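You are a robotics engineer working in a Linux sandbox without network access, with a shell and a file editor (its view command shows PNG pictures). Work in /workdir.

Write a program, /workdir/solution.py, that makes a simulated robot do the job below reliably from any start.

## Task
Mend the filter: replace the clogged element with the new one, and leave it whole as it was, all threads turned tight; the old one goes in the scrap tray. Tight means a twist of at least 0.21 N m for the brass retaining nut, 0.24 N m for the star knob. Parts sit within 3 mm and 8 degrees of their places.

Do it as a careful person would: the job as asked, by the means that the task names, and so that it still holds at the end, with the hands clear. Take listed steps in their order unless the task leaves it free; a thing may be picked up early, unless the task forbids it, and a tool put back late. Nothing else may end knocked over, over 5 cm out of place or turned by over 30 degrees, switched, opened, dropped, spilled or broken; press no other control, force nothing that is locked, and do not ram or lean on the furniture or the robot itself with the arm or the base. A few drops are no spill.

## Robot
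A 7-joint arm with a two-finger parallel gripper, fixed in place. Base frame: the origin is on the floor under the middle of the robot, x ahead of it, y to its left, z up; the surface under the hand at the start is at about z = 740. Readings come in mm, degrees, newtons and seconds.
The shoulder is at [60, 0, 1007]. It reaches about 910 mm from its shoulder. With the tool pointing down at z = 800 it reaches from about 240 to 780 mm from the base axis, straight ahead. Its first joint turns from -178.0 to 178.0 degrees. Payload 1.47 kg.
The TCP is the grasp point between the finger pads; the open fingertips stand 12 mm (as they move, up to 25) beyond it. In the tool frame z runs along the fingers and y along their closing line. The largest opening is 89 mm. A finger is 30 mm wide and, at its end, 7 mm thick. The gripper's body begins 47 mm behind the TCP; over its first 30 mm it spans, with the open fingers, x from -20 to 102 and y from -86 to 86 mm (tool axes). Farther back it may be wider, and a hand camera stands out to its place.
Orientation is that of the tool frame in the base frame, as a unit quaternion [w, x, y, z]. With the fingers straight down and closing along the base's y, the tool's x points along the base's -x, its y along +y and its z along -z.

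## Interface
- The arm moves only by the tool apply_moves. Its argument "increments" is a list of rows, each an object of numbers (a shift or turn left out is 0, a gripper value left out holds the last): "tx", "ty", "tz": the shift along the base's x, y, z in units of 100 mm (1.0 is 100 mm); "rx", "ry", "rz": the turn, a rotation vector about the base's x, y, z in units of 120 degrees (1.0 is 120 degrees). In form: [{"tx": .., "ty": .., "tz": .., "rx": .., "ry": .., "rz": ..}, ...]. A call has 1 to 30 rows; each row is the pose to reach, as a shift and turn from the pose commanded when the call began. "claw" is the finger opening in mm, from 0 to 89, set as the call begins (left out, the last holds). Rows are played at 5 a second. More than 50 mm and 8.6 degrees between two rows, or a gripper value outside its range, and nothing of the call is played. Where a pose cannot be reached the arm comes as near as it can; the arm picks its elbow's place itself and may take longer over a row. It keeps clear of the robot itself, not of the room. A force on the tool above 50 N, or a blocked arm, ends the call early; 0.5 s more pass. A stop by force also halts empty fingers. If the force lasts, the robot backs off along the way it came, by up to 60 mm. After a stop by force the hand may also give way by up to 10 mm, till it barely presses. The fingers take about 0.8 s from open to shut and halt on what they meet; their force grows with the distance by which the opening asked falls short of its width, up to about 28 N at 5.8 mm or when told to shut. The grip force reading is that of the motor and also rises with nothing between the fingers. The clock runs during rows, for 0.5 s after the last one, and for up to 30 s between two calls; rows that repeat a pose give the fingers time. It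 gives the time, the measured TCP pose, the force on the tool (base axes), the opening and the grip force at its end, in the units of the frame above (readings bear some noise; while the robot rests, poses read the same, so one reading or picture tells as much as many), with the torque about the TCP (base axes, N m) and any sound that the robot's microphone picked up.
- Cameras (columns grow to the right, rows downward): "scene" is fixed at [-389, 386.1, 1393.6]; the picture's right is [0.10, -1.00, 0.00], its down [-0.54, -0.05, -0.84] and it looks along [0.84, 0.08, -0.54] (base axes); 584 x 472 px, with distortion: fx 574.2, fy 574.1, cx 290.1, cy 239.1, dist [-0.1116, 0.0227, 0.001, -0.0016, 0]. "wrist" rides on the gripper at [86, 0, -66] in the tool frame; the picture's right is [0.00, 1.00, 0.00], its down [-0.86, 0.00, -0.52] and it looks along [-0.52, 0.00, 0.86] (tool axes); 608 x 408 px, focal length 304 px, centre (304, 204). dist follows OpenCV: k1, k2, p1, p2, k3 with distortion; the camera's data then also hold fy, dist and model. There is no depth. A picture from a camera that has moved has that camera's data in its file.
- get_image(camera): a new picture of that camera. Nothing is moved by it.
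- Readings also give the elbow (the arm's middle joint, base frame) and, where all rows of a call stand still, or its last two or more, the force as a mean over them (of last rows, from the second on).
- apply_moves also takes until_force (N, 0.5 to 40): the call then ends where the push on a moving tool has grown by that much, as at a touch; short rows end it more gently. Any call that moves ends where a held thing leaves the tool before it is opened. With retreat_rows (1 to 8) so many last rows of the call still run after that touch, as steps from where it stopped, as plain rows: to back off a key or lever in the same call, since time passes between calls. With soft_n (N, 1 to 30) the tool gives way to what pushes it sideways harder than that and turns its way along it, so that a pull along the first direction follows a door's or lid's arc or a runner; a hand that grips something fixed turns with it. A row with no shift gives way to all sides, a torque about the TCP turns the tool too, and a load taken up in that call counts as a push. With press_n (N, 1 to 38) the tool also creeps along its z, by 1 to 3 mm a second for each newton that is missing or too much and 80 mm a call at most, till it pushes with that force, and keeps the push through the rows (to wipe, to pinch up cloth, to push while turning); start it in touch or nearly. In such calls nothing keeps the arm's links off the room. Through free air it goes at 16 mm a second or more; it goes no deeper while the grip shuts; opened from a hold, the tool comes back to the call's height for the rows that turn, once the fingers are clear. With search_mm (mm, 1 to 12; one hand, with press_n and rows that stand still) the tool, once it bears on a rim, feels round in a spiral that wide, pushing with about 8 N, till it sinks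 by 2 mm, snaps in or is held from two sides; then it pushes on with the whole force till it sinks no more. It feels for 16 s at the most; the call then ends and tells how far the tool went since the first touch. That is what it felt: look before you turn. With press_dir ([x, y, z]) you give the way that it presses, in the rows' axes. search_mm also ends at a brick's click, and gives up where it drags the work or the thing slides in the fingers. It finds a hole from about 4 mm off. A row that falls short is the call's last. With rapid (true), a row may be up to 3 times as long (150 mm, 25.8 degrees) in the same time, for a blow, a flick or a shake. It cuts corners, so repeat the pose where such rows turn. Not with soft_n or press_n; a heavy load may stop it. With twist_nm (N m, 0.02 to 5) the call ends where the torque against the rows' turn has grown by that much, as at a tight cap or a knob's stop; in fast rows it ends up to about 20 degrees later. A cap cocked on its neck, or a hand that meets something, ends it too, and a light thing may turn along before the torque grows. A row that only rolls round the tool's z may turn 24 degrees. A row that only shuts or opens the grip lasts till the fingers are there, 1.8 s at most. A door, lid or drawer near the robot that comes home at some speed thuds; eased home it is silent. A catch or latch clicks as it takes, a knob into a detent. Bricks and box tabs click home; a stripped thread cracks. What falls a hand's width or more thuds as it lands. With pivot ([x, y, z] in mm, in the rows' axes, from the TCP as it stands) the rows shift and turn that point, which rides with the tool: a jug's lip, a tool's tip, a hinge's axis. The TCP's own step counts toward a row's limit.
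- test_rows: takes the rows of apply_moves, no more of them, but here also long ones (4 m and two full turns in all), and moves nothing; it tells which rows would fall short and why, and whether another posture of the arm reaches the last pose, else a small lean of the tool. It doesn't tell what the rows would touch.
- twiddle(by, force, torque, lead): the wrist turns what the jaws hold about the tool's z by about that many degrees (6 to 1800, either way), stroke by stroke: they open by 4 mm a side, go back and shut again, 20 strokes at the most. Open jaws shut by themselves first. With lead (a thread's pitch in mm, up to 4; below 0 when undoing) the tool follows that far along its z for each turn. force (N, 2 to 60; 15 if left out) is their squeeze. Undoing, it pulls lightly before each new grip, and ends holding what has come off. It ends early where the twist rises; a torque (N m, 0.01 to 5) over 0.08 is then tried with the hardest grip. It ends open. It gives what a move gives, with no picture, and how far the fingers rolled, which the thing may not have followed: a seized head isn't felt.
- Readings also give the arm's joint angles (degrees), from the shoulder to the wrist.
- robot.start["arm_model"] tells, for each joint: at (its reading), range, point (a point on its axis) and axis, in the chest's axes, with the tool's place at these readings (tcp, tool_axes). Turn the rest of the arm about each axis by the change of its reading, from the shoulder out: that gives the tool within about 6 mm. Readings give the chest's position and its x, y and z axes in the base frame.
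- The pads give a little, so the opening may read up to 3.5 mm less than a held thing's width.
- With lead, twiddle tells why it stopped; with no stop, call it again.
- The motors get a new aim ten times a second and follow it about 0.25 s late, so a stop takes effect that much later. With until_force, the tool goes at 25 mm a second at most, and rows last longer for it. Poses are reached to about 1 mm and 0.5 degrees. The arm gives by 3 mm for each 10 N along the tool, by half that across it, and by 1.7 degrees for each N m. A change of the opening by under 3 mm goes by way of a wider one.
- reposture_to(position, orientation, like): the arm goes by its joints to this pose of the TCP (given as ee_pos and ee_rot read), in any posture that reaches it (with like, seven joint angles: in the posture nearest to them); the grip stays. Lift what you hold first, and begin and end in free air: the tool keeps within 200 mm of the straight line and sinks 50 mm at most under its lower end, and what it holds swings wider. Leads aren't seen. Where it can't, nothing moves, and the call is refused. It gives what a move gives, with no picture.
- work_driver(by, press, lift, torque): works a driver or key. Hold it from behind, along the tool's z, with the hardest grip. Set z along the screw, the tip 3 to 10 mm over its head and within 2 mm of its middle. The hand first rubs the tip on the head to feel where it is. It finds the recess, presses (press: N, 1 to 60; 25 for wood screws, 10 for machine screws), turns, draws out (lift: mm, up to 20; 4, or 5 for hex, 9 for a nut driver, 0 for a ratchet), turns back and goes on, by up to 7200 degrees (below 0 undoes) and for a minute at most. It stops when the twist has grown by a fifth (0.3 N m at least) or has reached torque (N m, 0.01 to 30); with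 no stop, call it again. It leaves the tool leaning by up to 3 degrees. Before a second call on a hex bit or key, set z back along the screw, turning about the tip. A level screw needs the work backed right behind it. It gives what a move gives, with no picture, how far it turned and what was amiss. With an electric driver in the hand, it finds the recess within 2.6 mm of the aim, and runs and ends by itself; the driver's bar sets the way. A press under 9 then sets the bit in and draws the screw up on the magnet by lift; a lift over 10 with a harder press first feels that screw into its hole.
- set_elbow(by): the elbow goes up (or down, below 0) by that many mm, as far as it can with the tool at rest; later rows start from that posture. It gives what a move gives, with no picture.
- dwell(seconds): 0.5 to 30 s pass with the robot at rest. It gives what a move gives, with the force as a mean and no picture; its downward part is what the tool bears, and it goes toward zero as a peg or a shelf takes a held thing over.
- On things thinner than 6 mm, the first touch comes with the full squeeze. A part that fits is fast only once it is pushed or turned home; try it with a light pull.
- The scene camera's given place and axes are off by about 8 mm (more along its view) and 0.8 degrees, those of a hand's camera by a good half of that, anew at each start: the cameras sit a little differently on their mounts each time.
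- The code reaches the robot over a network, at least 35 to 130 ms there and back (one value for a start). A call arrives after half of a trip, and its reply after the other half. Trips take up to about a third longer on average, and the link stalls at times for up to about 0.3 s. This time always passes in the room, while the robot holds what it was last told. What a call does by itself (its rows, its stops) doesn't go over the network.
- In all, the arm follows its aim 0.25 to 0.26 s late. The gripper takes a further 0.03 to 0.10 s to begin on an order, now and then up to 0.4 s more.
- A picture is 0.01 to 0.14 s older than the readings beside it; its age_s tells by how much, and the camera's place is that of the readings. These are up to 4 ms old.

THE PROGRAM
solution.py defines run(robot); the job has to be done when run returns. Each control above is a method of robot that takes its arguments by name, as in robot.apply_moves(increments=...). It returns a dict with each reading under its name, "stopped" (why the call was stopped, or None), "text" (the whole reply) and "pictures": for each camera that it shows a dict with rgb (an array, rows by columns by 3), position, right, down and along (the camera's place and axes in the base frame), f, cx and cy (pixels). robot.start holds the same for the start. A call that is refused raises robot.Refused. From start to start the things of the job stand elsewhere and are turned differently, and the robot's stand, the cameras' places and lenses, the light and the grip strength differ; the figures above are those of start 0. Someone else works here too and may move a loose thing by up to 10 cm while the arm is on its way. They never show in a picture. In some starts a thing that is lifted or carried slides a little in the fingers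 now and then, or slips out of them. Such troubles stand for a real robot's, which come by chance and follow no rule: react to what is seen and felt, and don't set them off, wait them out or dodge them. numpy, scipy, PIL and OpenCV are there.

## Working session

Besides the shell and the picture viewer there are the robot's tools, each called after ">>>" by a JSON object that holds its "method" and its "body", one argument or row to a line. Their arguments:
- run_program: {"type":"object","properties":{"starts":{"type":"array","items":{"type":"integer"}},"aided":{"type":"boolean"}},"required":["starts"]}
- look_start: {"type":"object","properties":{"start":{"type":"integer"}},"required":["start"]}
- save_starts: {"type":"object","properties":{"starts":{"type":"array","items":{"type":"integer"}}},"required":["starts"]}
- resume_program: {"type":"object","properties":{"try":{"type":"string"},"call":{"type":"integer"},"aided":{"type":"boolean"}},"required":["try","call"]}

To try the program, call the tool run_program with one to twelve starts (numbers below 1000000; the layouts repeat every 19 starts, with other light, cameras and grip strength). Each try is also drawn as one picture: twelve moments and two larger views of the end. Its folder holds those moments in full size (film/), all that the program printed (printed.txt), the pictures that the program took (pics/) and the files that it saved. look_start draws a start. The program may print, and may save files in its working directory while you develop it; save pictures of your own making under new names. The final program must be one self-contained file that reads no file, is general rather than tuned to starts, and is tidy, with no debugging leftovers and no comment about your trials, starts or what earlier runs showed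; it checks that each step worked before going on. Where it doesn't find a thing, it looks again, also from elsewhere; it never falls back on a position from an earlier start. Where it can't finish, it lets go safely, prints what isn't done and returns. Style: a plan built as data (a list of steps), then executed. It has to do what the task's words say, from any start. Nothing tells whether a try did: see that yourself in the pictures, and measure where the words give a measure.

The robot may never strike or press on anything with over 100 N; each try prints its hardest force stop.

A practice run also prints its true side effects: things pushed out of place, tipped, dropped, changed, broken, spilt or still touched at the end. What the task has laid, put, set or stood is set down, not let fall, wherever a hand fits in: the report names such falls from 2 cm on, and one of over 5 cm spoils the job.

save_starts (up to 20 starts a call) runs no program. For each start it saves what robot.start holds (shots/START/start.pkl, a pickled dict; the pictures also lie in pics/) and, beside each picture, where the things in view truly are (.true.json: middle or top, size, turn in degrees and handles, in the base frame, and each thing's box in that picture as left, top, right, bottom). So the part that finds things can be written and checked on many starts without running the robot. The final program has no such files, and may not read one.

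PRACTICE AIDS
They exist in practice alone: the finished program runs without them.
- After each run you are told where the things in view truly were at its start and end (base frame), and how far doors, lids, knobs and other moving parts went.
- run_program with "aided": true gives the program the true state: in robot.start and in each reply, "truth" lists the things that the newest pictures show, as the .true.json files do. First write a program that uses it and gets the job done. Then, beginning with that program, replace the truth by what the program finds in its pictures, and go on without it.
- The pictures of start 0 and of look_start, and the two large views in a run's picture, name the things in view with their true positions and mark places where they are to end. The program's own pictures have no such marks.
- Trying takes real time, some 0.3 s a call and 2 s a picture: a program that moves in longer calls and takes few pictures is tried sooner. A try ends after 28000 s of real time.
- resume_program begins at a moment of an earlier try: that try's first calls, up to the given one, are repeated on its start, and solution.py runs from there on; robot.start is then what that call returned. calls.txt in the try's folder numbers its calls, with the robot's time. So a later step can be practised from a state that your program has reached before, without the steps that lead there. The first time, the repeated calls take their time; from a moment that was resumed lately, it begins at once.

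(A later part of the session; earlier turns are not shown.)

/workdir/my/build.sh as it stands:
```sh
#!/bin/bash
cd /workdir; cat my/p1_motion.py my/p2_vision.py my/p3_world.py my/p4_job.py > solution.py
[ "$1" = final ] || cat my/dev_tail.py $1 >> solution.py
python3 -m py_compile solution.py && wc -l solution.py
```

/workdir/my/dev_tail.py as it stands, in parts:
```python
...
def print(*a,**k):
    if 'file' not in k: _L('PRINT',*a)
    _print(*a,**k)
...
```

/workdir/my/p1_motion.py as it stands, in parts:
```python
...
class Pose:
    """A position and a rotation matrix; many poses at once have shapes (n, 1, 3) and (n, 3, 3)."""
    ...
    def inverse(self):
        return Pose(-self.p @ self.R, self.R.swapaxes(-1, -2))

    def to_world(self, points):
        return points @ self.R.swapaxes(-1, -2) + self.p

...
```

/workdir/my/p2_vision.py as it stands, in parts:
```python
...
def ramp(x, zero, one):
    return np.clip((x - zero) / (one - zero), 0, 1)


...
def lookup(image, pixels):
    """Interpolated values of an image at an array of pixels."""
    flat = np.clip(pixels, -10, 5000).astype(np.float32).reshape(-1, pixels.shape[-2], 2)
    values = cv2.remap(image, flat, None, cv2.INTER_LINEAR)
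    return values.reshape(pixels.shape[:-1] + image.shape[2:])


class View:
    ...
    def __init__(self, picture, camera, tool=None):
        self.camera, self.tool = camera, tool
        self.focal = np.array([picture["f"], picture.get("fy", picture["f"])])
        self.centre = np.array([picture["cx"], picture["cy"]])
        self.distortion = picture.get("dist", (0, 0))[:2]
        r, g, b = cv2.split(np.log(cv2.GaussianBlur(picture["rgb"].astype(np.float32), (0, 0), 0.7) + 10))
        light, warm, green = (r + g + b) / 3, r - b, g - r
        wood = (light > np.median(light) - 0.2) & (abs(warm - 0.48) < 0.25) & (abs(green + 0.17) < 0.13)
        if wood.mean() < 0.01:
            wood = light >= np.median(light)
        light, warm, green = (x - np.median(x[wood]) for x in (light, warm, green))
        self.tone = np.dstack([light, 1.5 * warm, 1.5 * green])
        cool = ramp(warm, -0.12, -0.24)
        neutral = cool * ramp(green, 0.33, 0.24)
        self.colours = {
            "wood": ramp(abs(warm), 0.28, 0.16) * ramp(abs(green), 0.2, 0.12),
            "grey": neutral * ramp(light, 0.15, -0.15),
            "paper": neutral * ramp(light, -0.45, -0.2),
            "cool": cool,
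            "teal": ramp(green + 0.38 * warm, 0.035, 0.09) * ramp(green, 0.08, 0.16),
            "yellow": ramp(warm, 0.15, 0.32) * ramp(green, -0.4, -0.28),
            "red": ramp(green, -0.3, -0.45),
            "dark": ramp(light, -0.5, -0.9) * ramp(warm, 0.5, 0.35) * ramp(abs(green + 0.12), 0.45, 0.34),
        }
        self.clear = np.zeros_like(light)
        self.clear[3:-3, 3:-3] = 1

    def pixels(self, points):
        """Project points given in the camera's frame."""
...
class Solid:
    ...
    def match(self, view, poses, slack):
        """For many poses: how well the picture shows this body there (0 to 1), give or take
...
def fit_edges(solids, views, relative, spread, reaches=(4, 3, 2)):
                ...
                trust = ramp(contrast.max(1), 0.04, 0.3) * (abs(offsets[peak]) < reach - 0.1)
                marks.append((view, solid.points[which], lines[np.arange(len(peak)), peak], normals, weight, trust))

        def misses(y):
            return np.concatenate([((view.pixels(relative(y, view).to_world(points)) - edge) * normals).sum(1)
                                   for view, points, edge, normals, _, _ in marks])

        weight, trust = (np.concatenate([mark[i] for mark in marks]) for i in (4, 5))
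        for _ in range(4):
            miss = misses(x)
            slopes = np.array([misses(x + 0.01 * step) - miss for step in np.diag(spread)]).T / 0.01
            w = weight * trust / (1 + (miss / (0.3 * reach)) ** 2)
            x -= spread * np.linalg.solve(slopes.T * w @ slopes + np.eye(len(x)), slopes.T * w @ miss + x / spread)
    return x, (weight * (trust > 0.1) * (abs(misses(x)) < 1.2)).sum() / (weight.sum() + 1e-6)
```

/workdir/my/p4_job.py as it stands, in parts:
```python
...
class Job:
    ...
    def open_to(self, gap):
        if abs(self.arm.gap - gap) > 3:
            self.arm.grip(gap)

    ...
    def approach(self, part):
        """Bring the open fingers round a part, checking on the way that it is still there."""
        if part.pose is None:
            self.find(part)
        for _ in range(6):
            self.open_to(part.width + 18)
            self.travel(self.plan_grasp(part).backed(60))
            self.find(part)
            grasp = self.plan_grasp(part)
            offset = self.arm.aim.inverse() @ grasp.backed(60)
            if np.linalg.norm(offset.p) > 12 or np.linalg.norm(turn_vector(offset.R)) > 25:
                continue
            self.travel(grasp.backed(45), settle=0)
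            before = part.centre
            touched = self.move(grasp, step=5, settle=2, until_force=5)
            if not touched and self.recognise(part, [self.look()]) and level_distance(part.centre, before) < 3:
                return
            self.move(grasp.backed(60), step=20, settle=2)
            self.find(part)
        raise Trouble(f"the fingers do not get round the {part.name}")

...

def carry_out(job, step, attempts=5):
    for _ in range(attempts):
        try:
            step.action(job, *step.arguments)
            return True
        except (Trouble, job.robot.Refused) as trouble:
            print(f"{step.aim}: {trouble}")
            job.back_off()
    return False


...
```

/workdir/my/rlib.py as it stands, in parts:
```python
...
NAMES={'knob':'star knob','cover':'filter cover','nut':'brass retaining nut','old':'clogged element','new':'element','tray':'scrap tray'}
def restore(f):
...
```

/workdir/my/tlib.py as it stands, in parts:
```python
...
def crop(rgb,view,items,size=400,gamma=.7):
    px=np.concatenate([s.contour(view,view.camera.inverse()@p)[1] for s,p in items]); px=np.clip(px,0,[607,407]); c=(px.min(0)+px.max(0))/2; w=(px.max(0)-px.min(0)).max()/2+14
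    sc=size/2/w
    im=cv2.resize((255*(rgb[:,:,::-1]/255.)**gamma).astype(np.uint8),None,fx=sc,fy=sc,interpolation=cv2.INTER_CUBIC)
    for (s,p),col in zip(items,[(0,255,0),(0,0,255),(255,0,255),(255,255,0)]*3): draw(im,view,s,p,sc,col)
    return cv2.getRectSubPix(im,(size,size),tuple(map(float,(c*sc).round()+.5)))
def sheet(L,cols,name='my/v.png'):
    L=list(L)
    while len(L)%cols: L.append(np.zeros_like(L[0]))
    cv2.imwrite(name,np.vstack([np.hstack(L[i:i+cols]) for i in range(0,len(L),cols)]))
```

```bash
cd /workdir; cat > my/t6.py <<'E'
exec(open('my/rlib.py').read())
def truthpose(j,k,d):
    t=d['truth'][NAMES[k]]; th=j.things[k]; c=np.array(t['centre'],float)
    return Pose(c-th.middle,np.eye(3))
L=[]
for f,k in [('013_start0/v022','nut'),('013_start0/v024','nut'),('013_start0/v016','nut'),('013_start0/v019','nut'),('013_start0/v021','nut'),('013_start4/v007','new'),('013_start0/v007','new'),('013_start7/v007','new')]:
    j,v,d=restore('runs/'+f+'.pkl'); p=j.things[k]; P=truthpose(j,k,d); s=p.solid
    rel=v.camera.inverse()@P; px=v.pixels(rel.to_world(s.faces)); ar=np.maximum(rel.inverse().p@s.areas.T-(s.faces*s.areas).sum(1),0)*lookup(v.clear,px[None])[0]
    tone=lookup(v.tone,px[None])[0]/[1,1.5,1.5]
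    top=s.areas[:,2]>0.5*np.linalg.norm(s.areas,axis=1)
    for nm,m in(('top',top),('side',~top)):
        m=m&(ar>0); print(f,k,nm,'area',round(ar[m].sum()/ar.sum(),2),np.percentile(tone[m],[10,50,90],axis=0).T.round(2).tolist())
    B=Pose(P.p[None,None],P.R[None])
    print('   match',[round(float(s.match(v,B,sl)[0][0]),2) for sl in(.3,.7,1,1.5,2)])
    L.append(crop(d['rgb'],v,[(s,P)],380,1))
sheet(L,4)
E
python3 my/t6.py | sed 's/np.float32//g' | cut -c1-200
```

```text
013_start0/v022 nut top area 0.71 [[0.36, 0.41, 0.45], [0.02, 0.1, 0.23], [0.06, 0.1, 0.12]]
013_start0/v022 nut side area 0.29 [[-0.78, -0.11, 0.26], [0.06, 0.33, 0.8], [-0.18, 0.01, 0.06]]
   match [0.23, 0.23, 0.23, 0.23, 0.23]
013_start0/v024 nut top area 0.69 [[0.29, 0.4, 0.46], [0.05, 0.2, 0.35], [0.01, 0.05, 0.1]]
013_start0/v024 nut side area 0.31 [[-0.7, -0.35, 0.25], [0.03, 0.5, 0.81], [-0.19, -0.09, 0.02]]
   match [0.36, 0.41, 0.43, 0.44, 0.43]
013_start0/v016 nut top area 0.73 [[-1.1, -0.99, -0.86], [0.19, 0.51, 0.54], [-0.08, -0.07, -0.01]]
013_start0/v016 nut side area 0.27 [[-1.0, -0.88, -0.62], [0.21, 0.48, 0.62], [-0.16, -0.08, -0.04]]
   match [0.77, 0.77, 0.78, 0.78, 0.79]
013_start0/v019 nut top area 0.73 [[-0.75, -0.6, -0.28], [0.47, 0.48, 0.5], [-0.07, -0.06, -0.05]]
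013_start0/v019 nut side area 0.27 [[-1.07, -0.74, -0.39], [0.21, 0.48, 0.75], [-0.19, -0.08, -0.03]]
   match [0.87, 0.9, 0.91, 0.92, 0.93]
013_start0/v021 nut top area 0.53 [[-0.42, -0.38, -0.37], [0.53, 0.54, 0.55], [-0.08, -0.08, -0.07]]
013_start0/v021 nut side area 0.47 [[-0.53, -0.38, -0.04], [0.07, 0.57, 0.87], [-0.2, -0.13, -0.02]]
   match [0.5, 0.64, 0.72, 0.83, 0.86]
013_start4/v007 new top area 0.82 [[-0.44, -0.37, -0.33], [-0.49, -0.48, -0.48], [0.2, 0.21, 0.21]]
013_start4/v007 new side area 0.18 [[-1.0, -0.67, -0.41], [-0.25, -0.07, 0.15], [0.02, 0.06, 0.12]]
   match [0.44, 0.44, 0.47, 0.51, 0.52]
013_start0/v007 new top area 0.72 [[-0.41, -0.38, -0.35], [-0.47, -0.47, -0.46], [0.2, 0.2, 0.21]]
013_start0/v007 new side area 0.28 [[-1.31, -0.87, -0.31], [-0.28, 0.11, 0.6], [-0.05, 0.02, 0.14]]
   match [0.72, 0.72, 0.76, 0.79, 0.8]
013_start7/v007 new top area 0.54 [[-0.4, -0.38, -0.38], [-0.52, -0.51, -0.51], [0.22, 0.22, 0.22]]
013_start7/v007 new side area 0.46 [[-1.16, -0.83, -0.36], [-0.19, 0.23, 0.76], [-0.03, 0.02, 0.11]]
   match [0.64, 0.64, 0.66, 0.72, 0.76]
```

View /workdir/my/v.png

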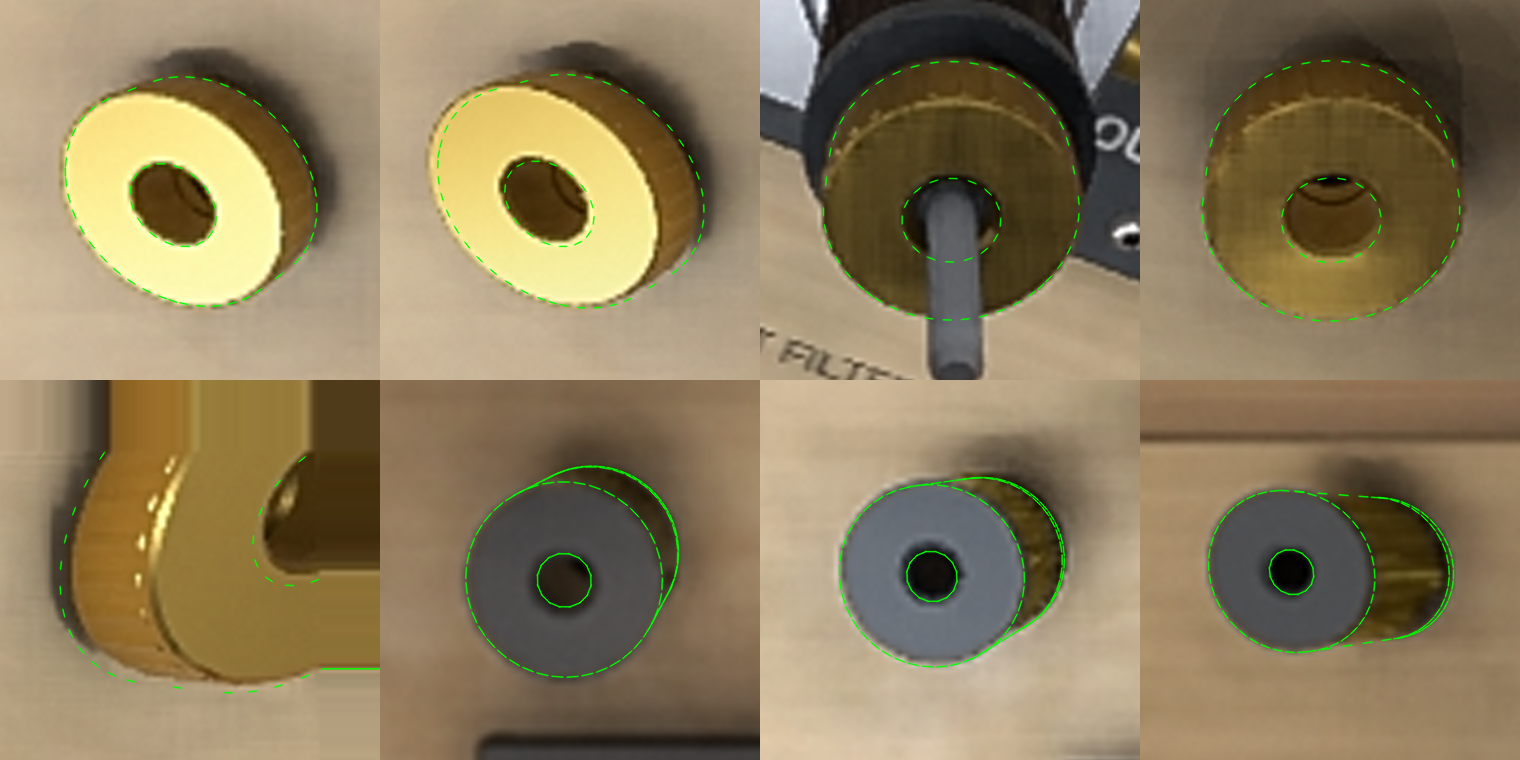

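```bash
cd /workdir; cat > my/ed.py <<'E'
def sub(f,a,b):
    f='/workdir/my/'+{1:'p1_motion',2:'p2_vision',3:'p3_world',4:'p4_job',5:'dev_tail'}[f]+'.py'
    s=open(f).read(); assert s.count(a)==1,(f,s.count(a),a); open(f,'w').write(s.replace(a,b))
def between(f,a,b,new):
    f='/workdir/my/'+{1:'p1_motion',2:'p2_vision',3:'p3_world',4:'p4_job',5:'dev_tail'}[f]+'.py'
    s=open(f).read(); assert s.count(a)==1,(f,s.count(a),a); i=s.index(a); k=s.index(b,i+1) if b else len(s); open(f,'w').write(s[:i]+new+s[k:])
E
python3 - <<'E'
exec(open('/workdir/my/ed.py').read())
sub(2,'''            "yellow": ramp(warm, 0.15, 0.32) * ramp(green, -0.4, -0.28),
''','''            "yellow": np.maximum(ramp(warm, 0.15, 0.32) * ramp(green, -0.4, -0.28), glare),
''')
sub(2,'''        self.colours = {
''','''        glare = ramp(light, 0.12, 0.25) * ramp(warm + 2 * green, 0.05, 0.18)
        self.colours = {
''')
sub(4,'''def carry_out(job, step, attempts=5):''','''def carry_out(job, step, attempts=3):''')
sub(4,'''        for _ in range(6):
            self.open_to(part.width + 18)''','''        for _ in range(4):
            self.open_to(part.width + 18)''')
E
my/build.sh
```

```text
1399 solution.py
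```

>>> {"method": "run_program", "body": {
  "starts": [0,2,3,7],
  "aided": true
}}

```text
start 0: the program ran to its end; ended at 744 s after 427 calls; force stops 0; side effects: none; picture: runs/014_start0/film.png
truly, at the start (base frame, mm): element middle [252.0, 593.0, 786.0], turned -9.0 degrees; filter cover middle [240.0, 453.0, 835.0], turned -45.0 degrees; star knob middle [240.0, 453.0, 891.0], turned -45.0 degrees; scrap tray top [445.0, 382.0, 762.0], turned -45.0 degrees; filter head middle [240.0, 453.0, 829.0], turned -45.0 degrees; filter kit board middle [255.0, 467.0, 749.0], turned -45.0 degrees; scrap tray middle [445.0, 382.0, 773.0], turned -45.0 degrees
truly, at the end (base frame, mm): filter cover middle [241.0, 452.0, 835.0], turned 20.0 degrees; star knob middle [240.0, 452.0, 891.0], turned 100.0 degrees; clogged element middle [445.0, 381.0, 790.0], turned -69.0 degrees; scrap tray top [445.0, 382.0, 762.0], turned -45.0 degrees; filter head middle [240.0, 452.0, 829.0], turned -45.0 degrees; filter kit board middle [255.0, 467.0, 749.0], turned -45.0 degrees; scrap tray middle [445.0, 382.0, 773.0], turned -45.0 degrees; filter leaflet middle [449.0, 749.0, 873.0], turned -33.0 degrees
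The filter has its new element and both threads are tight.
t 744.0 calls 427 pics 48

start 2: the program ran to its end; ended at 836 s after 561 calls; force stops 0; side effects: none; picture: runs/014_start2/film.png
truly, at the start (base frame, mm): element middle [328.0, 691.0, 760.0], turned -44.0 degrees; filter cover middle [311.0, 382.0, 835.0], turned -45.0 degrees; star knob middle [311.0, 382.0, 891.0], turned -45.0 degrees; scrap tray top [516.0, 311.0, 762.0], turned -45.0 degrees; filter head middle [311.0, 382.0, 829.0], turned -45.0 degrees; filter kit board middle [325.0, 396.0, 749.0], turned -45.0 degrees
truly, at the end (base frame, mm): element middle [158.0, 440.0, 777.0], turned -42.0 degrees; filter cover middle [371.0, 195.0, 803.0], turned -70.0 degrees; brass retaining nut middle [439.0, 440.0, 766.0], turned 59.0 degrees; star knob middle [250.0, 533.0, 769.0], turned 71.0 degrees; filter head middle [311.0, 382.0, 829.0], turned -45.0 degrees; filter kit board middle [325.0, 396.0, 749.0], turned -45.0 degrees; knurled collet nut middle [113.0, 721.0, 752.0], turned 135.0 degrees; white banded end mill middle [78.0, 783.0, 781.0], turned -45.0 degrees
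put the new element on: the new element slipped out of the fingers
put the new element on: the new element does not get in line with the fingers
put the new element on: the new element does not get in line with the fingers
Not done: put the new element on; put the retaining nut on; turn the retaining nut tight; put the cover on; put the star knob on; turn the star knob tight; check the result with the hand clear
t 836.4 calls 561 pics 116

start 3: the program ran to its end; ended at 55 s after 33 calls; force stops 0; side effects: none; picture: runs/014_start3/film.png
truly, at the start (base frame, mm): element middle [631.0, 286.0, 768.0], turned 134.0 degrees; filter cover middle [440.0, 100.0, 835.0], turned -90.0 degrees; star knob middle [440.0, 100.0, 891.0], turned -90.0 degrees; scrap tray top [535.0, -95.0, 762.0], turned -90.0 degrees; scrap tray middle [535.0, -95.0, 773.0], turned -90.0 degrees; filter head middle [440.0, 100.0, 829.0], turned -90.0 degrees
truly, at the end (base frame, mm): element middle [631.0, 286.0, 768.0], turned 134.0 degrees; filter cover middle [440.0, 100.0, 835.0], turned -90.0 degrees; star knob middle [440.0, 100.0, 891.0], turned -90.0 degrees; scrap tray top [535.0, -95.0, 762.0], turned -90.0 degrees; filter head middle [440.0, 100.0, 829.0], turned -90.0 degrees; filter kit board middle [460.0, 100.0, 749.0], turned -90.0 degrees; scrap tray middle [535.0, -95.0, 773.0], turned -90.0 degrees; filter leaflet middle [786.0, 3.0, 873.0], turned -78.0 degrees
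unscrew the star knob: the star knob lies where the hand cannot get at it
unscrew the star knob: the star knob lies where the hand cannot get at it
unscrew the star knob: the star knob lies where the hand cannot get at it
Not done: unscrew the star knob; lift the cover off; unscrew the retaining nut; put the clogged element in the scrap tray; put the new element on; put the retaining nut on; turn the retaining nut tight; put the cover on; put the star knob on; turn the star knob tight; check the result with the hand clear
t 54.9 calls 33 pics 8

start 7: the program ran to its end; ended at 53 s after 33 calls; force stops 0; side effects: none; picture: runs/014_start7/film.png
truly, at the start (base frame, mm): element middle [245.0, 780.0, 786.0], turned -178.0 degrees; filter cover middle [276.0, 559.0, 835.0], turned -45.0 degrees; star knob middle [276.0, 559.0, 891.0], turned -45.0 degrees; scrap tray top [481.0, 488.0, 762.0], turned -45.0 degrees
truly, at the end (base frame, mm): element middle [245.0, 780.0, 786.0], turned -178.0 degrees; filter cover middle [276.0, 559.0, 835.0], turned -45.0 degrees; star knob middle [276.0, 559.0, 891.0], turned -45.0 degrees; scrap tray top [481.0, 488.0, 762.0], turned -45.0 degrees; filter head middle [276.0, 559.0, 829.0], turned -45.0 degrees; filter kit board middle [290.0, 573.0, 749.0], turned -45.0 degrees; scrap tray middle [481.0, 488.0, 773.0], turned -45.0 degrees; filter leaflet middle [517.0, 805.0, 873.0], turned -42.0 degrees
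unscrew the star knob: the star knob lies where the hand cannot get at it
unscrew the star knob: the star knob lies where the hand cannot get at it
unscrew the star knob: the star knob lies where the hand cannot get at it
Not done: unscrew the star knob; lift the cover off; unscrew the retaining nut; put the clogged element in the scrap tray; put the new element on; put the retaining nut on; turn the retaining nut tight; put the cover on; put the star knob on; turn the star knob tight; check the result with the hand clear
t 53.0 calls 33 pics 8
```

View /workdir/runs/014_start0/film.png

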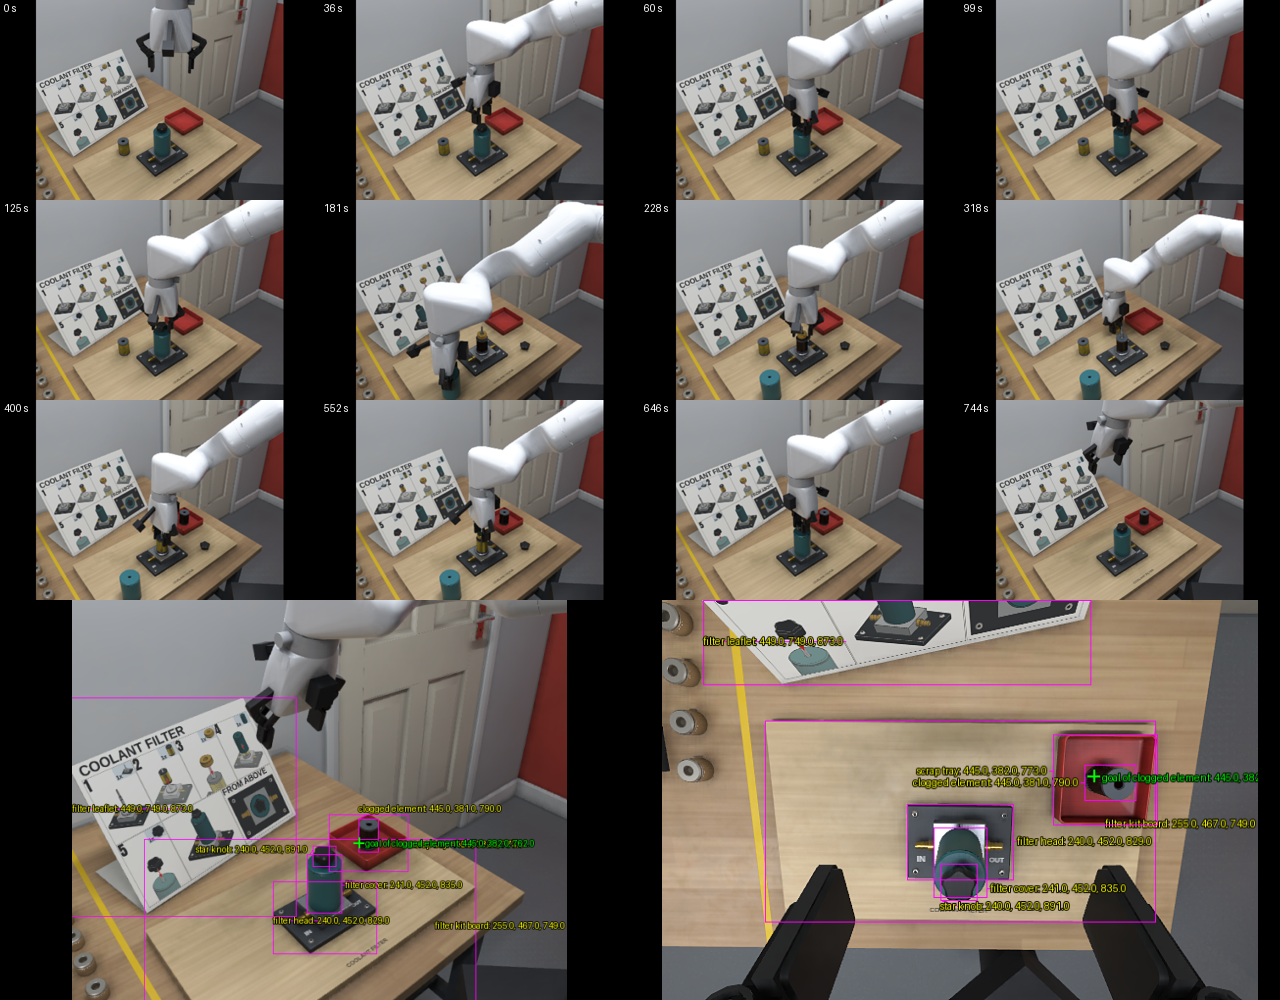

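```bash
cd /workdir; awk '/new element on/{p=1} p' runs/014_start0/log.txt | grep -v "grasp\|rest " | cut -c1-230 | awk '/  tw/{printf "%s ",$4; next} {print}' | grep -v "CALL.*until_force': 5}.*row's line" | cut -c1-260 | head -90; for s in 3 7; do cut -c1-200 runs/014_start$s/log.txt | head -12; done
```

```text
[210 t352] ==== STEP put the new element on
[213 t357] v26 recognise new True [0.85] err [ 0.3  0.1 -0.2] tilt 0.0/0 [-90.3 108.2  -0.3]
[216 t362] v27 recognise new True [0.86] err [ 0.5 -0.5 -0.3] tilt 0.0/0 [-89.8 108.   -0.4]
[220 t370] v28 inspect new 0.9 was (array([-0.8, -0.1, 63.3]), 0.1) now [-3.5  0.2 64.1] -2.7 err [ 2.  -1.1 -1.8] tilt 2.9/1 gap 39.7
[222 t372]   CALL apply_moves {'until_force': 4} [241.3, 452.0, 928.2] F [0.1, -0.2, 0.7] T 0.02 gap 39.7 | stopped in row 13: the force on the tool changed by as much as was asked; the commanded pose now lies on the row's line, a
[223 t375]   CALL apply_moves {'press_n': 6, 'search_mm': 4} [241.5, 452.1, 858.8] F [0.9, -1.6, 6.0] T 0.03 gap 39.7 | None | joints allow a turn about the tool's z of: [240.0, -150.0] the tool went since the first touch: [1.0, -
[224 t400]   CALL apply_moves {'until_force': 4} [240.4, 451.7, 858.8] F [0.1, 0.5, 0.3] T 0.0 gap 39.7 | stopped in row 1: the force on the tool changed by as much as was asked; the commanded pose now lies on the row's line, as f
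[227 t404] v29 recognise new True ['rod0.69'] err [0.4 0.6 0.2] tilt 0.0/0 [ 0.   0.  38.1]
[227 t404] ==== STEP put the retaining nut on
[230 t410] v30 recognise nut True [0.91] err [-0.4 -0.2  0.7] tilt 0.0/0 [ 74.3 131.3   0.1]
[233 t415] v31 recognise nut True [0.94] err [ 0. -0.  1.] tilt 0.0/0 [ 74.5 131.8   0.4]
[237 t423] v32 inspect nut 0.94 was (array([ 0.3, -0. , 28.4]), -0.3) now [-0.6  0.2 28.8] -0.2 err [ 1.2 -0.2  0.1] tilt 0.1/1 gap 32.1
[239 t425]   CALL apply_moves {'until_force': 4} [240.4, 452.9, 889.9] F [0.1, 0.6, 0.4] T -0.04 gap 32.1 | stopped in row 13: the force on the tool changed by as much as was asked; the commanded pose now lies on the row's line, a
[242 t431] v33 recognise nut True ['rod0.77'] err [ 0.4 -0.4  0.7] tilt 0.0/0 [  0.    0.  103.1]
[242 t431] ==== STEP turn the retaining nut tight
[245 t437] v34 recognise nut True ['rod0.77'] err [ 0.4 -0.4  0.5] tilt 0.0/0 [  0.    0.  102.8]
[248 t443] v35 recognise nut True ['rod0.81'] err [ 0.4 -0.4 -0.2] tilt 0.0/0 [  0.    0.  102.2]
[253 t448]   CALL apply_moves {'press_n': 3, 'twist_nm': 0.15} [240.0, 453.1, 886.9] F [-1.9, -0.8, 3.3] T 0.01 gap 30.6 | None | joints allow a turn about the tool's z of: [60.0, -320.0]
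[253 t452] stroke nut -216 {'pace': 12, 'press_n': 3, 'twist_nm': 0.15} False h 101.3 F [-1.9 -0.8  3.3] T 0.01 gap 30.6
[259 t462] stroke nut -216 {'pace': 22, 'twist_nm': 0.12} False h 100.4 F [-2.4  2.3  3.8] T 0.04 gap 31.6
[264 t471] stroke nut -216 {'pace': 22, 'twist_nm': 0.12} False h 99.5 F [-2.3 -0.5  0.5] T -0.02 gap 31.2
[269 t480] stroke nut -216 {'pace': 22, 'twist_nm': 0.12} False h 98.6 F [-4.  -1.1 -0.1] T -0.03 gap 31.8
[274 t488] stroke nut -216 {'pace': 22, 'twist_nm': 0.12} False h 97.7 F [-0.5 -0.2  2.8] T 0.01 gap 31.5
[279 t496] stroke nut -216 {'pace': 22, 'twist_nm': 0.12} False h 96.8 F [-1.5  4.5 -0.2] T 0.03 gap 30.8
[284 t505] stroke nut -216 {'pace': 22, 'twist_nm': 0.12} False h 95.9 F [-4.1 -0.3 -0.1] T 0.03 gap 31.1
[289 t517] stroke nut -216 {'pace': 8, 'twist_nm': 0.12} False h 95.0 F [-3.8 -0.3 -2. ] T 0.0 gap 31.4
[294 t530] stroke nut -216 {'pace': 8, 'twist_nm': 0.12} False h 94.1 F [0.9 4.1 2.2] T 0.02 gap 32.0
[299 t542] stroke nut -216 {'pace': 8, 'twist_nm': 0.12} False h 94.0 F [2.4 1.5 0.2] T 0.05 gap 31.3
[304 t547]   CALL apply_moves {'twist_nm': 0.12} [239.5, 453.0, 879.7] F [-1.3, -0.1, 0.9] T -0.08 gap 30.9 | stopped in row 3: the torque grew by the amount asked; the commanded pose is now the measured one | joints allow a turn 
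[304 t548] stroke nut -216 {'pace': 8, 'twist_nm': 0.12} True h 94.0 F [-1.3 -0.1  0.9] T -0.08 gap 30.9
0.2 0.09 0.12 0.16 0.31 0.42 [317 t562] v36 recognise nut True ['rod0.79'] err [ 0.4 -0.4  0.4] tilt 0.0/0 [ 0.   0.  93.7]
[317 t562] ==== STEP put the cover on
[320 t567] v37 recognise cover True [0.89] err [ 0.5 -0.5 -0.3] tilt 0.0/0 [-174.9  -67.5   -0.4]
[323 t572] v38 recognise cover True [0.93] err [ 0.3 -0.1  0.5] tilt 0.0/0 [-175.3  -67.4    0.4]
[327 t580] v39 inspect cover 0.87 was (array([-0.7,  0. , 80.1]), 0.2) now [-0.2  0.1 79.9] 0.6 err [-0.5  0.5  0.1] tilt 0.4/0 gap 58.1
[329 t581]   CALL apply_moves {'until_force': 4} [240.1, 453.2, 870.4] F [-0.1, 0.1, -0.7] T -0.02 gap 58.1 | stopped in row 30: the force on the tool changed by as much as was asked; the commanded pose now lies on the row's line,
[332 t591] v40 recognise cover True ['rod0.78'] err [-0.6  0.6  0.8] tilt 0.0/0 [ 0.   0.  32.7]
[332 t591] ==== STEP put the star knob on
[335 t597] v41 recognise knob True [0.79] err [ 0.4 -0.2  0.6] tilt 0.0/0 [149.4 -67.2  -0. ]
[338 t602] v42 recognise knob True [0.85] err [ 0.1 -0.2  0.7] tilt 0.0/0 [149.2 -67.4   0.1]
[342 t610] v43 inspect knob 0.97 was (array([-0.6, -0. , 28.7]), -0.1) now [-0.9  0.2 28.6] -0.4 err [ 0.5 -0.  -0.4] tilt 0.4/3 gap 34.5
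[344 t612]   CALL apply_moves {'until_force': 4} [240.0, 453.3, 914.9] F [2.5, 6.4, -1.8] T 0.03 gap 33.8 | stopped in row 6: the force on the tool changed by as much as was asked; the commanded pose now lies on the row's line, as
[347 t618] v44 recognise knob True ['rod0.94'] err [ 0.4 -0.4 -0.5] tilt 0.0/0 [  0.    0.  126.9]
[347 t618] ==== STEP turn the star knob tight
[350 t623] v45 recognise knob True ['rod0.92'] err [ 0.4 -0.4 -0.2] tilt 0.0/0 [  0.    0.  127.2]
[353 t627] v46 recognise knob True ['rod0.84'] err [ 0.4 -0.4  1.6] tilt 0.0/0 [  0.   0. 129.]
[358 t632]   CALL apply_moves {'press_n': 3, 'twist_nm': 0.15} [240.4, 453.2, 914.9] F [-1.8, -1.1, 2.9] T 0.05 gap 34.0 | None | joints allow a turn about the tool's z of: [60.0, -330.0]
[358 t636] stroke knob -216 {'pace': 12, 'press_n': 3, 'twist_nm': 0.15} False h 128.4 F [-1.8 -1.1  2.9] T 0.05 gap 34.0
[364 t646] stroke knob -216 {'pace': 22, 'twist_nm': 0.12} False h 127.8 F [0.  4.8 0.2] T 0.07 gap 33.9
[369 t655] stroke knob -216 {'pace': 22, 'twist_nm': 0.12} False h 127.2 F [-1.  -0.1  1.6] T 0.02 gap 33.9
[374 t663] stroke knob -216 {'pace': 22, 'twist_nm': 0.12} False h 126.6 F [ 1.5 -0.3  0.2] T 0.02 gap 33.8
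[379 t672] stroke knob -216 {'pace': 22, 'twist_nm': 0.12} False h 126.0 F [ 2.2  1.8 -0.3] T 0.03 gap 34.1
[384 t680] stroke knob -216 {'pace': 22, 'twist_nm': 0.12} False h 125.4 F [0.2 0.6 2.2] T 0.02 gap 34.3
[389 t688] stroke knob -216 {'pace': 22, 'twist_nm': 0.12} False h 124.8 F [-0.1  3.3 -0.8] T 0.01 gap 34.1
[394 t697] stroke knob -216 {'pace': 22, 'twist_nm': 0.12} False h 124.2 F [3.6 1.6 1.5] T 0.0 gap 33.9
[399 t706] stroke knob -216 {'pace': 22, 'twist_nm': 0.12} False h 123.6 F [-1.5 -3.4  1.7] T 0.03 gap 34.0
[404 t718] stroke knob -216 {'pace': 8, 'twist_nm': 0.12} False h 123.0 F [ 0.1  1.  -0.1] T 0.02 gap 34.0
[409 t724]   CALL apply_moves {'twist_nm': 0.12} [241.2, 452.4, 909.1] F [1.0, 0.4, -0.6] T -0.12 gap 33.8 | stopped in row 2: the torque grew by the amount asked; the commanded pose is now the measured one | joints allow a turn a
[409 t724] stroke knob -216 {'pace': 8, 'twist_nm': 0.12} True h 122.4 F [ 1.   0.4 -0.6] T -0.12 gap 33.8
0.12 0.21 0.16 0.29 0.28 0.24 0.3 0.5 [424 t739] v47 recognise knob True ['rod0.93'] err [0.4 0.6 1.5] tilt 0.0/0 [  0.    0.  122.9]
[424 t739] ==== STEP check the result with the hand clear
[427 t744] v48 recognise tray True [0.64] err [ 3.5 -0.2  0. ] tilt 0.0/0 [197.8  96.   -0.1]
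[427 t744] v48 recognise old True [0.82] err [ 0.9 -0.4 -0. ] tilt 0.0/0 [196.8  93.2   3.8]
[427 t744] PRINT The filter has its new element and both threads are tight.
[427 t744] PRINT t 744.0 calls 427 pics 48
 ==== STEP find the filter
[2 t1] housing (array([452.3,  84.6, 758. ]), -87.6) 0.55
[3 t1]   CALL reposture_to  [452.2, 84.7, 1120.2] F [-0.6, -0.7, -1.1] T 0.01 gap 88.7 | None | 
[5 t7] housing (array([440. , 102.5, 758. ]), -89.9) 0.57
[15 t25] calibrated [439.84 100.06 757.69] -90.06 [ 82.96   0.51 -58.65] [440.0, 100.0, 835.0]
[15 t25] ==== STEP find the new element and the tray
[17 t29] v7 recognise tray True [0.91] err [ 0.9 -0.3 -0.4] tilt 0.0/0 [195.2  96.2  -0. ]
[17 t29] v7 recognise new True [0.67, 'rod0.05'] err [-1.   2.1 -0.4] tilt 0.0/0 [-188.3  190.   -18. ]
[17 t29] ==== STEP unscrew the star knob
[18 t32] grasp knob [439.8 100.1 907.7] wrist 15 lean 0 J [29.2, -16.2, -12.9, 118.5, -10.5, 58.3, 20.2]
[20 t35] v8 recognise knob True ['rod0.94'] err [-0.2  0.1 -0.6] tilt 0.0/0 [  0.    0.  121.2]
[20 t35] PRINT unscrew the star knob: the star knob lies where the hand cannot get at it
 ==== STEP find the filter
[2 t1] housing (array([280.5, 543.8, 758. ]), -45.1) 0.33
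[3 t1]   CALL reposture_to  [280.4, 544.2, 1120.1] F [0.1, -0.3, 0.3] T 0.01 gap 88.5 | None | 
[5 t6] housing (array([281.7, 561.3, 758. ]), -45.3) 0.58
[15 t23] calibrated [275.78 558.48 757.71] -44.99 [ 80.21  -4.11 -62.22] [276.0, 559.0, 835.0]
[15 t23] ==== STEP find the new element and the tray
[17 t27] v7 recognise tray True [0.88] err [ 3.8 -1.  -0.2] tilt 0.0/0 [198.4  97.2   0.1]
[17 t27] v7 recognise new True [0.72, 'rod0.05'] err [ 0.4  0.6 -0.4] tilt 0.0/0 [-178.5  135.6   -0.1]
[17 t27] ==== STEP unscrew the star knob
[18 t31] grasp knob [275.8 558.5 907.7] wrist -12 lean 0 J [75.0, 27.5, -10.6, 65.8, -2.3, 68.4, 22.1]
[20 t34] v8 recognise knob True ['rod0.90'] err [-0.2 -0.5 -1.4] tilt 0.0/0 [  0.    0.  120.4]
[20 t34] PRINT unscrew the star knob: the star knob lies where the hand cannot get at it
```

```bash
cd /workdir; awk '/new element on/{p=1} p' runs/014_start2/log.txt | grep -v "CALL.*row's line" | sed 's/array//; s/ J \[.*//; s/  */ /g' | cut -c1-330 | head -60
```

```text
[210 t365] ==== STEP put the new element on
[211 t367] grasp new [306.7 669.9 769. ] wrist 24 lean 40
[213 t372] v26 recognise new True [0.81] err [ 1.4 1.2 -1. ] tilt 90.0/90 [-206. 204.3 1.7]
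[213 t372] grasp new [307.4 669.3 768.7] wrist 24 lean 40
[216 t376] v27 recognise new True [0.86] err [ 0.6 0.3 -0.4] tilt 90.0/90 [-206. 203.1 2.2]
[218 t380] rest [-150. -68. 20.] 45 -90
[220 t385] v28 inspect new 0.93 was (([-5.4, -0.3, 7.3]), -140.0) now [-6.2 0.1 8.2] -139.8 err [-0.2 -0.3 -0.5] tilt 89.8/90 gap 38.8
[225 t392] v29 recognise new True [0.7] err [ 0.4 -0.2 -0. ] tilt 90.0/90 [-155.3 -94.4 19.6]
[226 t394] grasp new [131.5 422.9 786.6] wrist 48 lean 40
[228 t395] v30 recognise new True [0.69] err [ 0.1 0.2 -0.1] tilt 90.0/90 [-155.8 -94.3 19.5]
[228 t395] grasp new [131.2 423.3 786.6] wrist 48 lean 40
[231 t400] v31 recognise new True [0.86] err [ 0.1 -0.1 -0.1] tilt 90.0/90 [-155.6 -94.5 19.5]
[233 t403] rest [-150. -68. 20.] 45 -90
[235 t404] v32 inspect new 0.94 was (([-5.1, -0.1, 8.9]), -140.0) now [-5.4 -0.1 9.5] -139.9 err [ 0.1 0.3 -0.4] tilt 89.9/90 gap 38.4
[240 t411] v33 recognise new True [0.7] err [ 0.4 0.2 -0.1] tilt 90.0/90 [-156. -94.8 19.6]
[241 t413] grasp new [130.7 423.1 786.6] wrist 48 lean 40
[243 t414] v34 recognise new True [0.73] err [ 0.4 0.1 -0.1] tilt 90.0/90 [-155.9 -94.9 19.5]
[243 t414] grasp new [130.7 423. 786.6] wrist 48 lean 40
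[246 t419] v35 recognise new True [0.87] err [-0.2 -0.1 0.1] tilt 90.0/90 [-156.4 -95.4 19.8]
[248 t422] rest [-150. -68. 20.] 45 -90
[250 t424] v36 inspect new 0.93 was (([-5.2, -0.6, 8.1]), -140.1) now [-5.4 -0.4 8.8] -139.9 err [-0.2 0. -0.9] tilt 89.8/90 gap 38.5
[255 t430] v37 recognise new True [0.7] err [ 0.6 -0.1 -0.1] tilt 90.0/90 [-156.2 -95.6 19.5]
[256 t432] grasp new [130. 422.6 786.5] wrist 48 lean 40
[258 t434] v38 recognise new True [0.72] err [ 0.8 -0.1 -0.1] tilt 90.0/90 [-156.2 -95.4 19.5]
[258 t434] grasp new [130.1 422.8 786.5] wrist 48 lean 40
[261 t438] v39 recognise new True [0.87] err [ 0.4 -0.1 0. ] tilt 90.0/90 [-156.5 -95.8 19.7]
[263 t442] rest [-150. -68. 20.] 45 -90
[265 t444] v40 inspect new 0.93 was (([-5. , -0.1, 8.5]), -140.1) now [-5.4 -0. 9. ] -139.7 err [-0. 0.5 -1.3] tilt 89.7/90 gap 38.6
[270 t450] v41 recognise new True [0.72] err [ 0.7 0.1 -0.1] tilt 90.0/90 [-155.7 -94.7 19.6]
[271 t452] grasp new [131. 423. 786.6] wrist 48 lean 40
[273 t454] v42 recognise new True [0.72] err [ 0.7 0. -0.1] tilt 90.0/90 [-155.7 -94.8 19.5]
[273 t454] grasp new [130.9 422.9 786.6] wrist 48 lean 40
[276 t458] v43 recognise new True [0.87] err [ 0.6 0. -0. ] tilt 90.0/90 [-155.8 -94.8 19.6]
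[278 t463] rest [-150. -68. 20.] 45 -90
[280 t467] v44 inspect new 0.94 was (([-4. , -0.2, 7.9]), -140.1) now [-4.5 -0.2 7.7] -140.1 err [-0.1 0.6 -0.5] tilt 90.0/90 gap 38.4
[285 t473] v45 recognise new True [0.69] err [ 0.3 -0.2 -0.1] tilt 90.0/90 [-155.9 -95.1 19.6]
[286 t475] grasp new [130.5 422.8 786.6] wrist 48 lean 40
[288 t477] v46 recognise new True [0.72] err [ 0.5 0.2 -0.1] tilt 90.0/90 [-155.8 -94.8 19.5]
[288 t477] grasp new [130.9 422.9 786.5] wrist 48 lean 40
[291 t482] v47 recognise new True [0.87] err [ 0.2 -0.2 0.1] tilt 90.0/90 [-155.9 -95.3 19.7]
[293 t485] rest [-150. -68. 20.] 45 -90
[295 t486] v48 inspect new 0.93 was (([-5.2, -0.1, 9.6]), -140.1) now [-5.8 -0.1 10.4] -139.6 err [ 0.2 0.4 -1.5] tilt 89.5/90 gap 38.7
[300 t493] v49 recognise new True [0.71] err [ 0.6 -0.1 -0.2] tilt 90.0/90 [-155.5 -94.9 19.5]
[301 t495] grasp new [131. 422.7 786.5] wrist 48 lean 40
[303 t496] v50 recognise new True [0.72] err [ 1. 0.2 -0.1] tilt 90.0/90 [-155.4 -94.5 19.6]
[303 t496] grasp new [131.3 422.9 786.6] wrist 48 lean 40
[306 t501] v51 recognise new True [0.86] err [ 0.4 -0. -0. ] tilt 90.0/90 [-143.9 -40.3 19.6]
[308 t505] rest [-150. -68. 28.] 0 0
[309 t505] CALL apply_moves {} [146.3, 435.2, 823.9] F [1.1, -0.5, 0.7] T 0.04 gap 0.0 | stopped in row 9: the held thing left the tool; the commanded pose is now the measured one | joints allow a turn about the tool's z of: [130.0, -230.0] stopped in row 9: the held thing left the tool; the commanded pose is now the measured on
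[309 t507] PRINT put the new element on: the new element slipped out of the fingers
[313 t511] v52 recognise new True [0.75, 'rod0.01'] err [ 0.6 -0.1 -0.3] tilt 90.0/90 [-143.4 -100.5 19.3]
[314 t514] grasp new [139.6 412.9 789.4] wrist 37 lean 65
[316 t516] v53 recognise new True [0.86] err [ 0.7 0.7 -0.2] tilt 90.0/90 [-144.5 -99.8 19.4]
[316 t516] grasp new [139.2 414.2 789.5] wrist 39 lean 65
[319 t521] v54 recognise new True [0.83] err [ 0.5 0.4 -0. ] tilt 90.0/90 [-140.1 -44.4 19.6]
[321 t525] rest [-150. -68. 20.] 30 90
[323 t527] v55 inspect new 0.93 was (([43.8, 0.1, 33.9]), 64.8) now [43.2 0.3 34.7] 64.2 err [ 0.2 -0.3 -0.9] tilt 89.3/90 gap 38.9
[328 t534] v56 recognise new True [0.86] err [ 0. 0.4 -0.2] tilt 90.0/90 [-149.9 -94.9 19.5]
[329 t536] grasp new [138.8 421.5 789.5] wrist 32 lean 65
[331 t537] v57 recognise new True [0.86] err [-0.1 -0.1 -0.2] tilt 90.0/90 [-151.9 -39.3 19.5]
```

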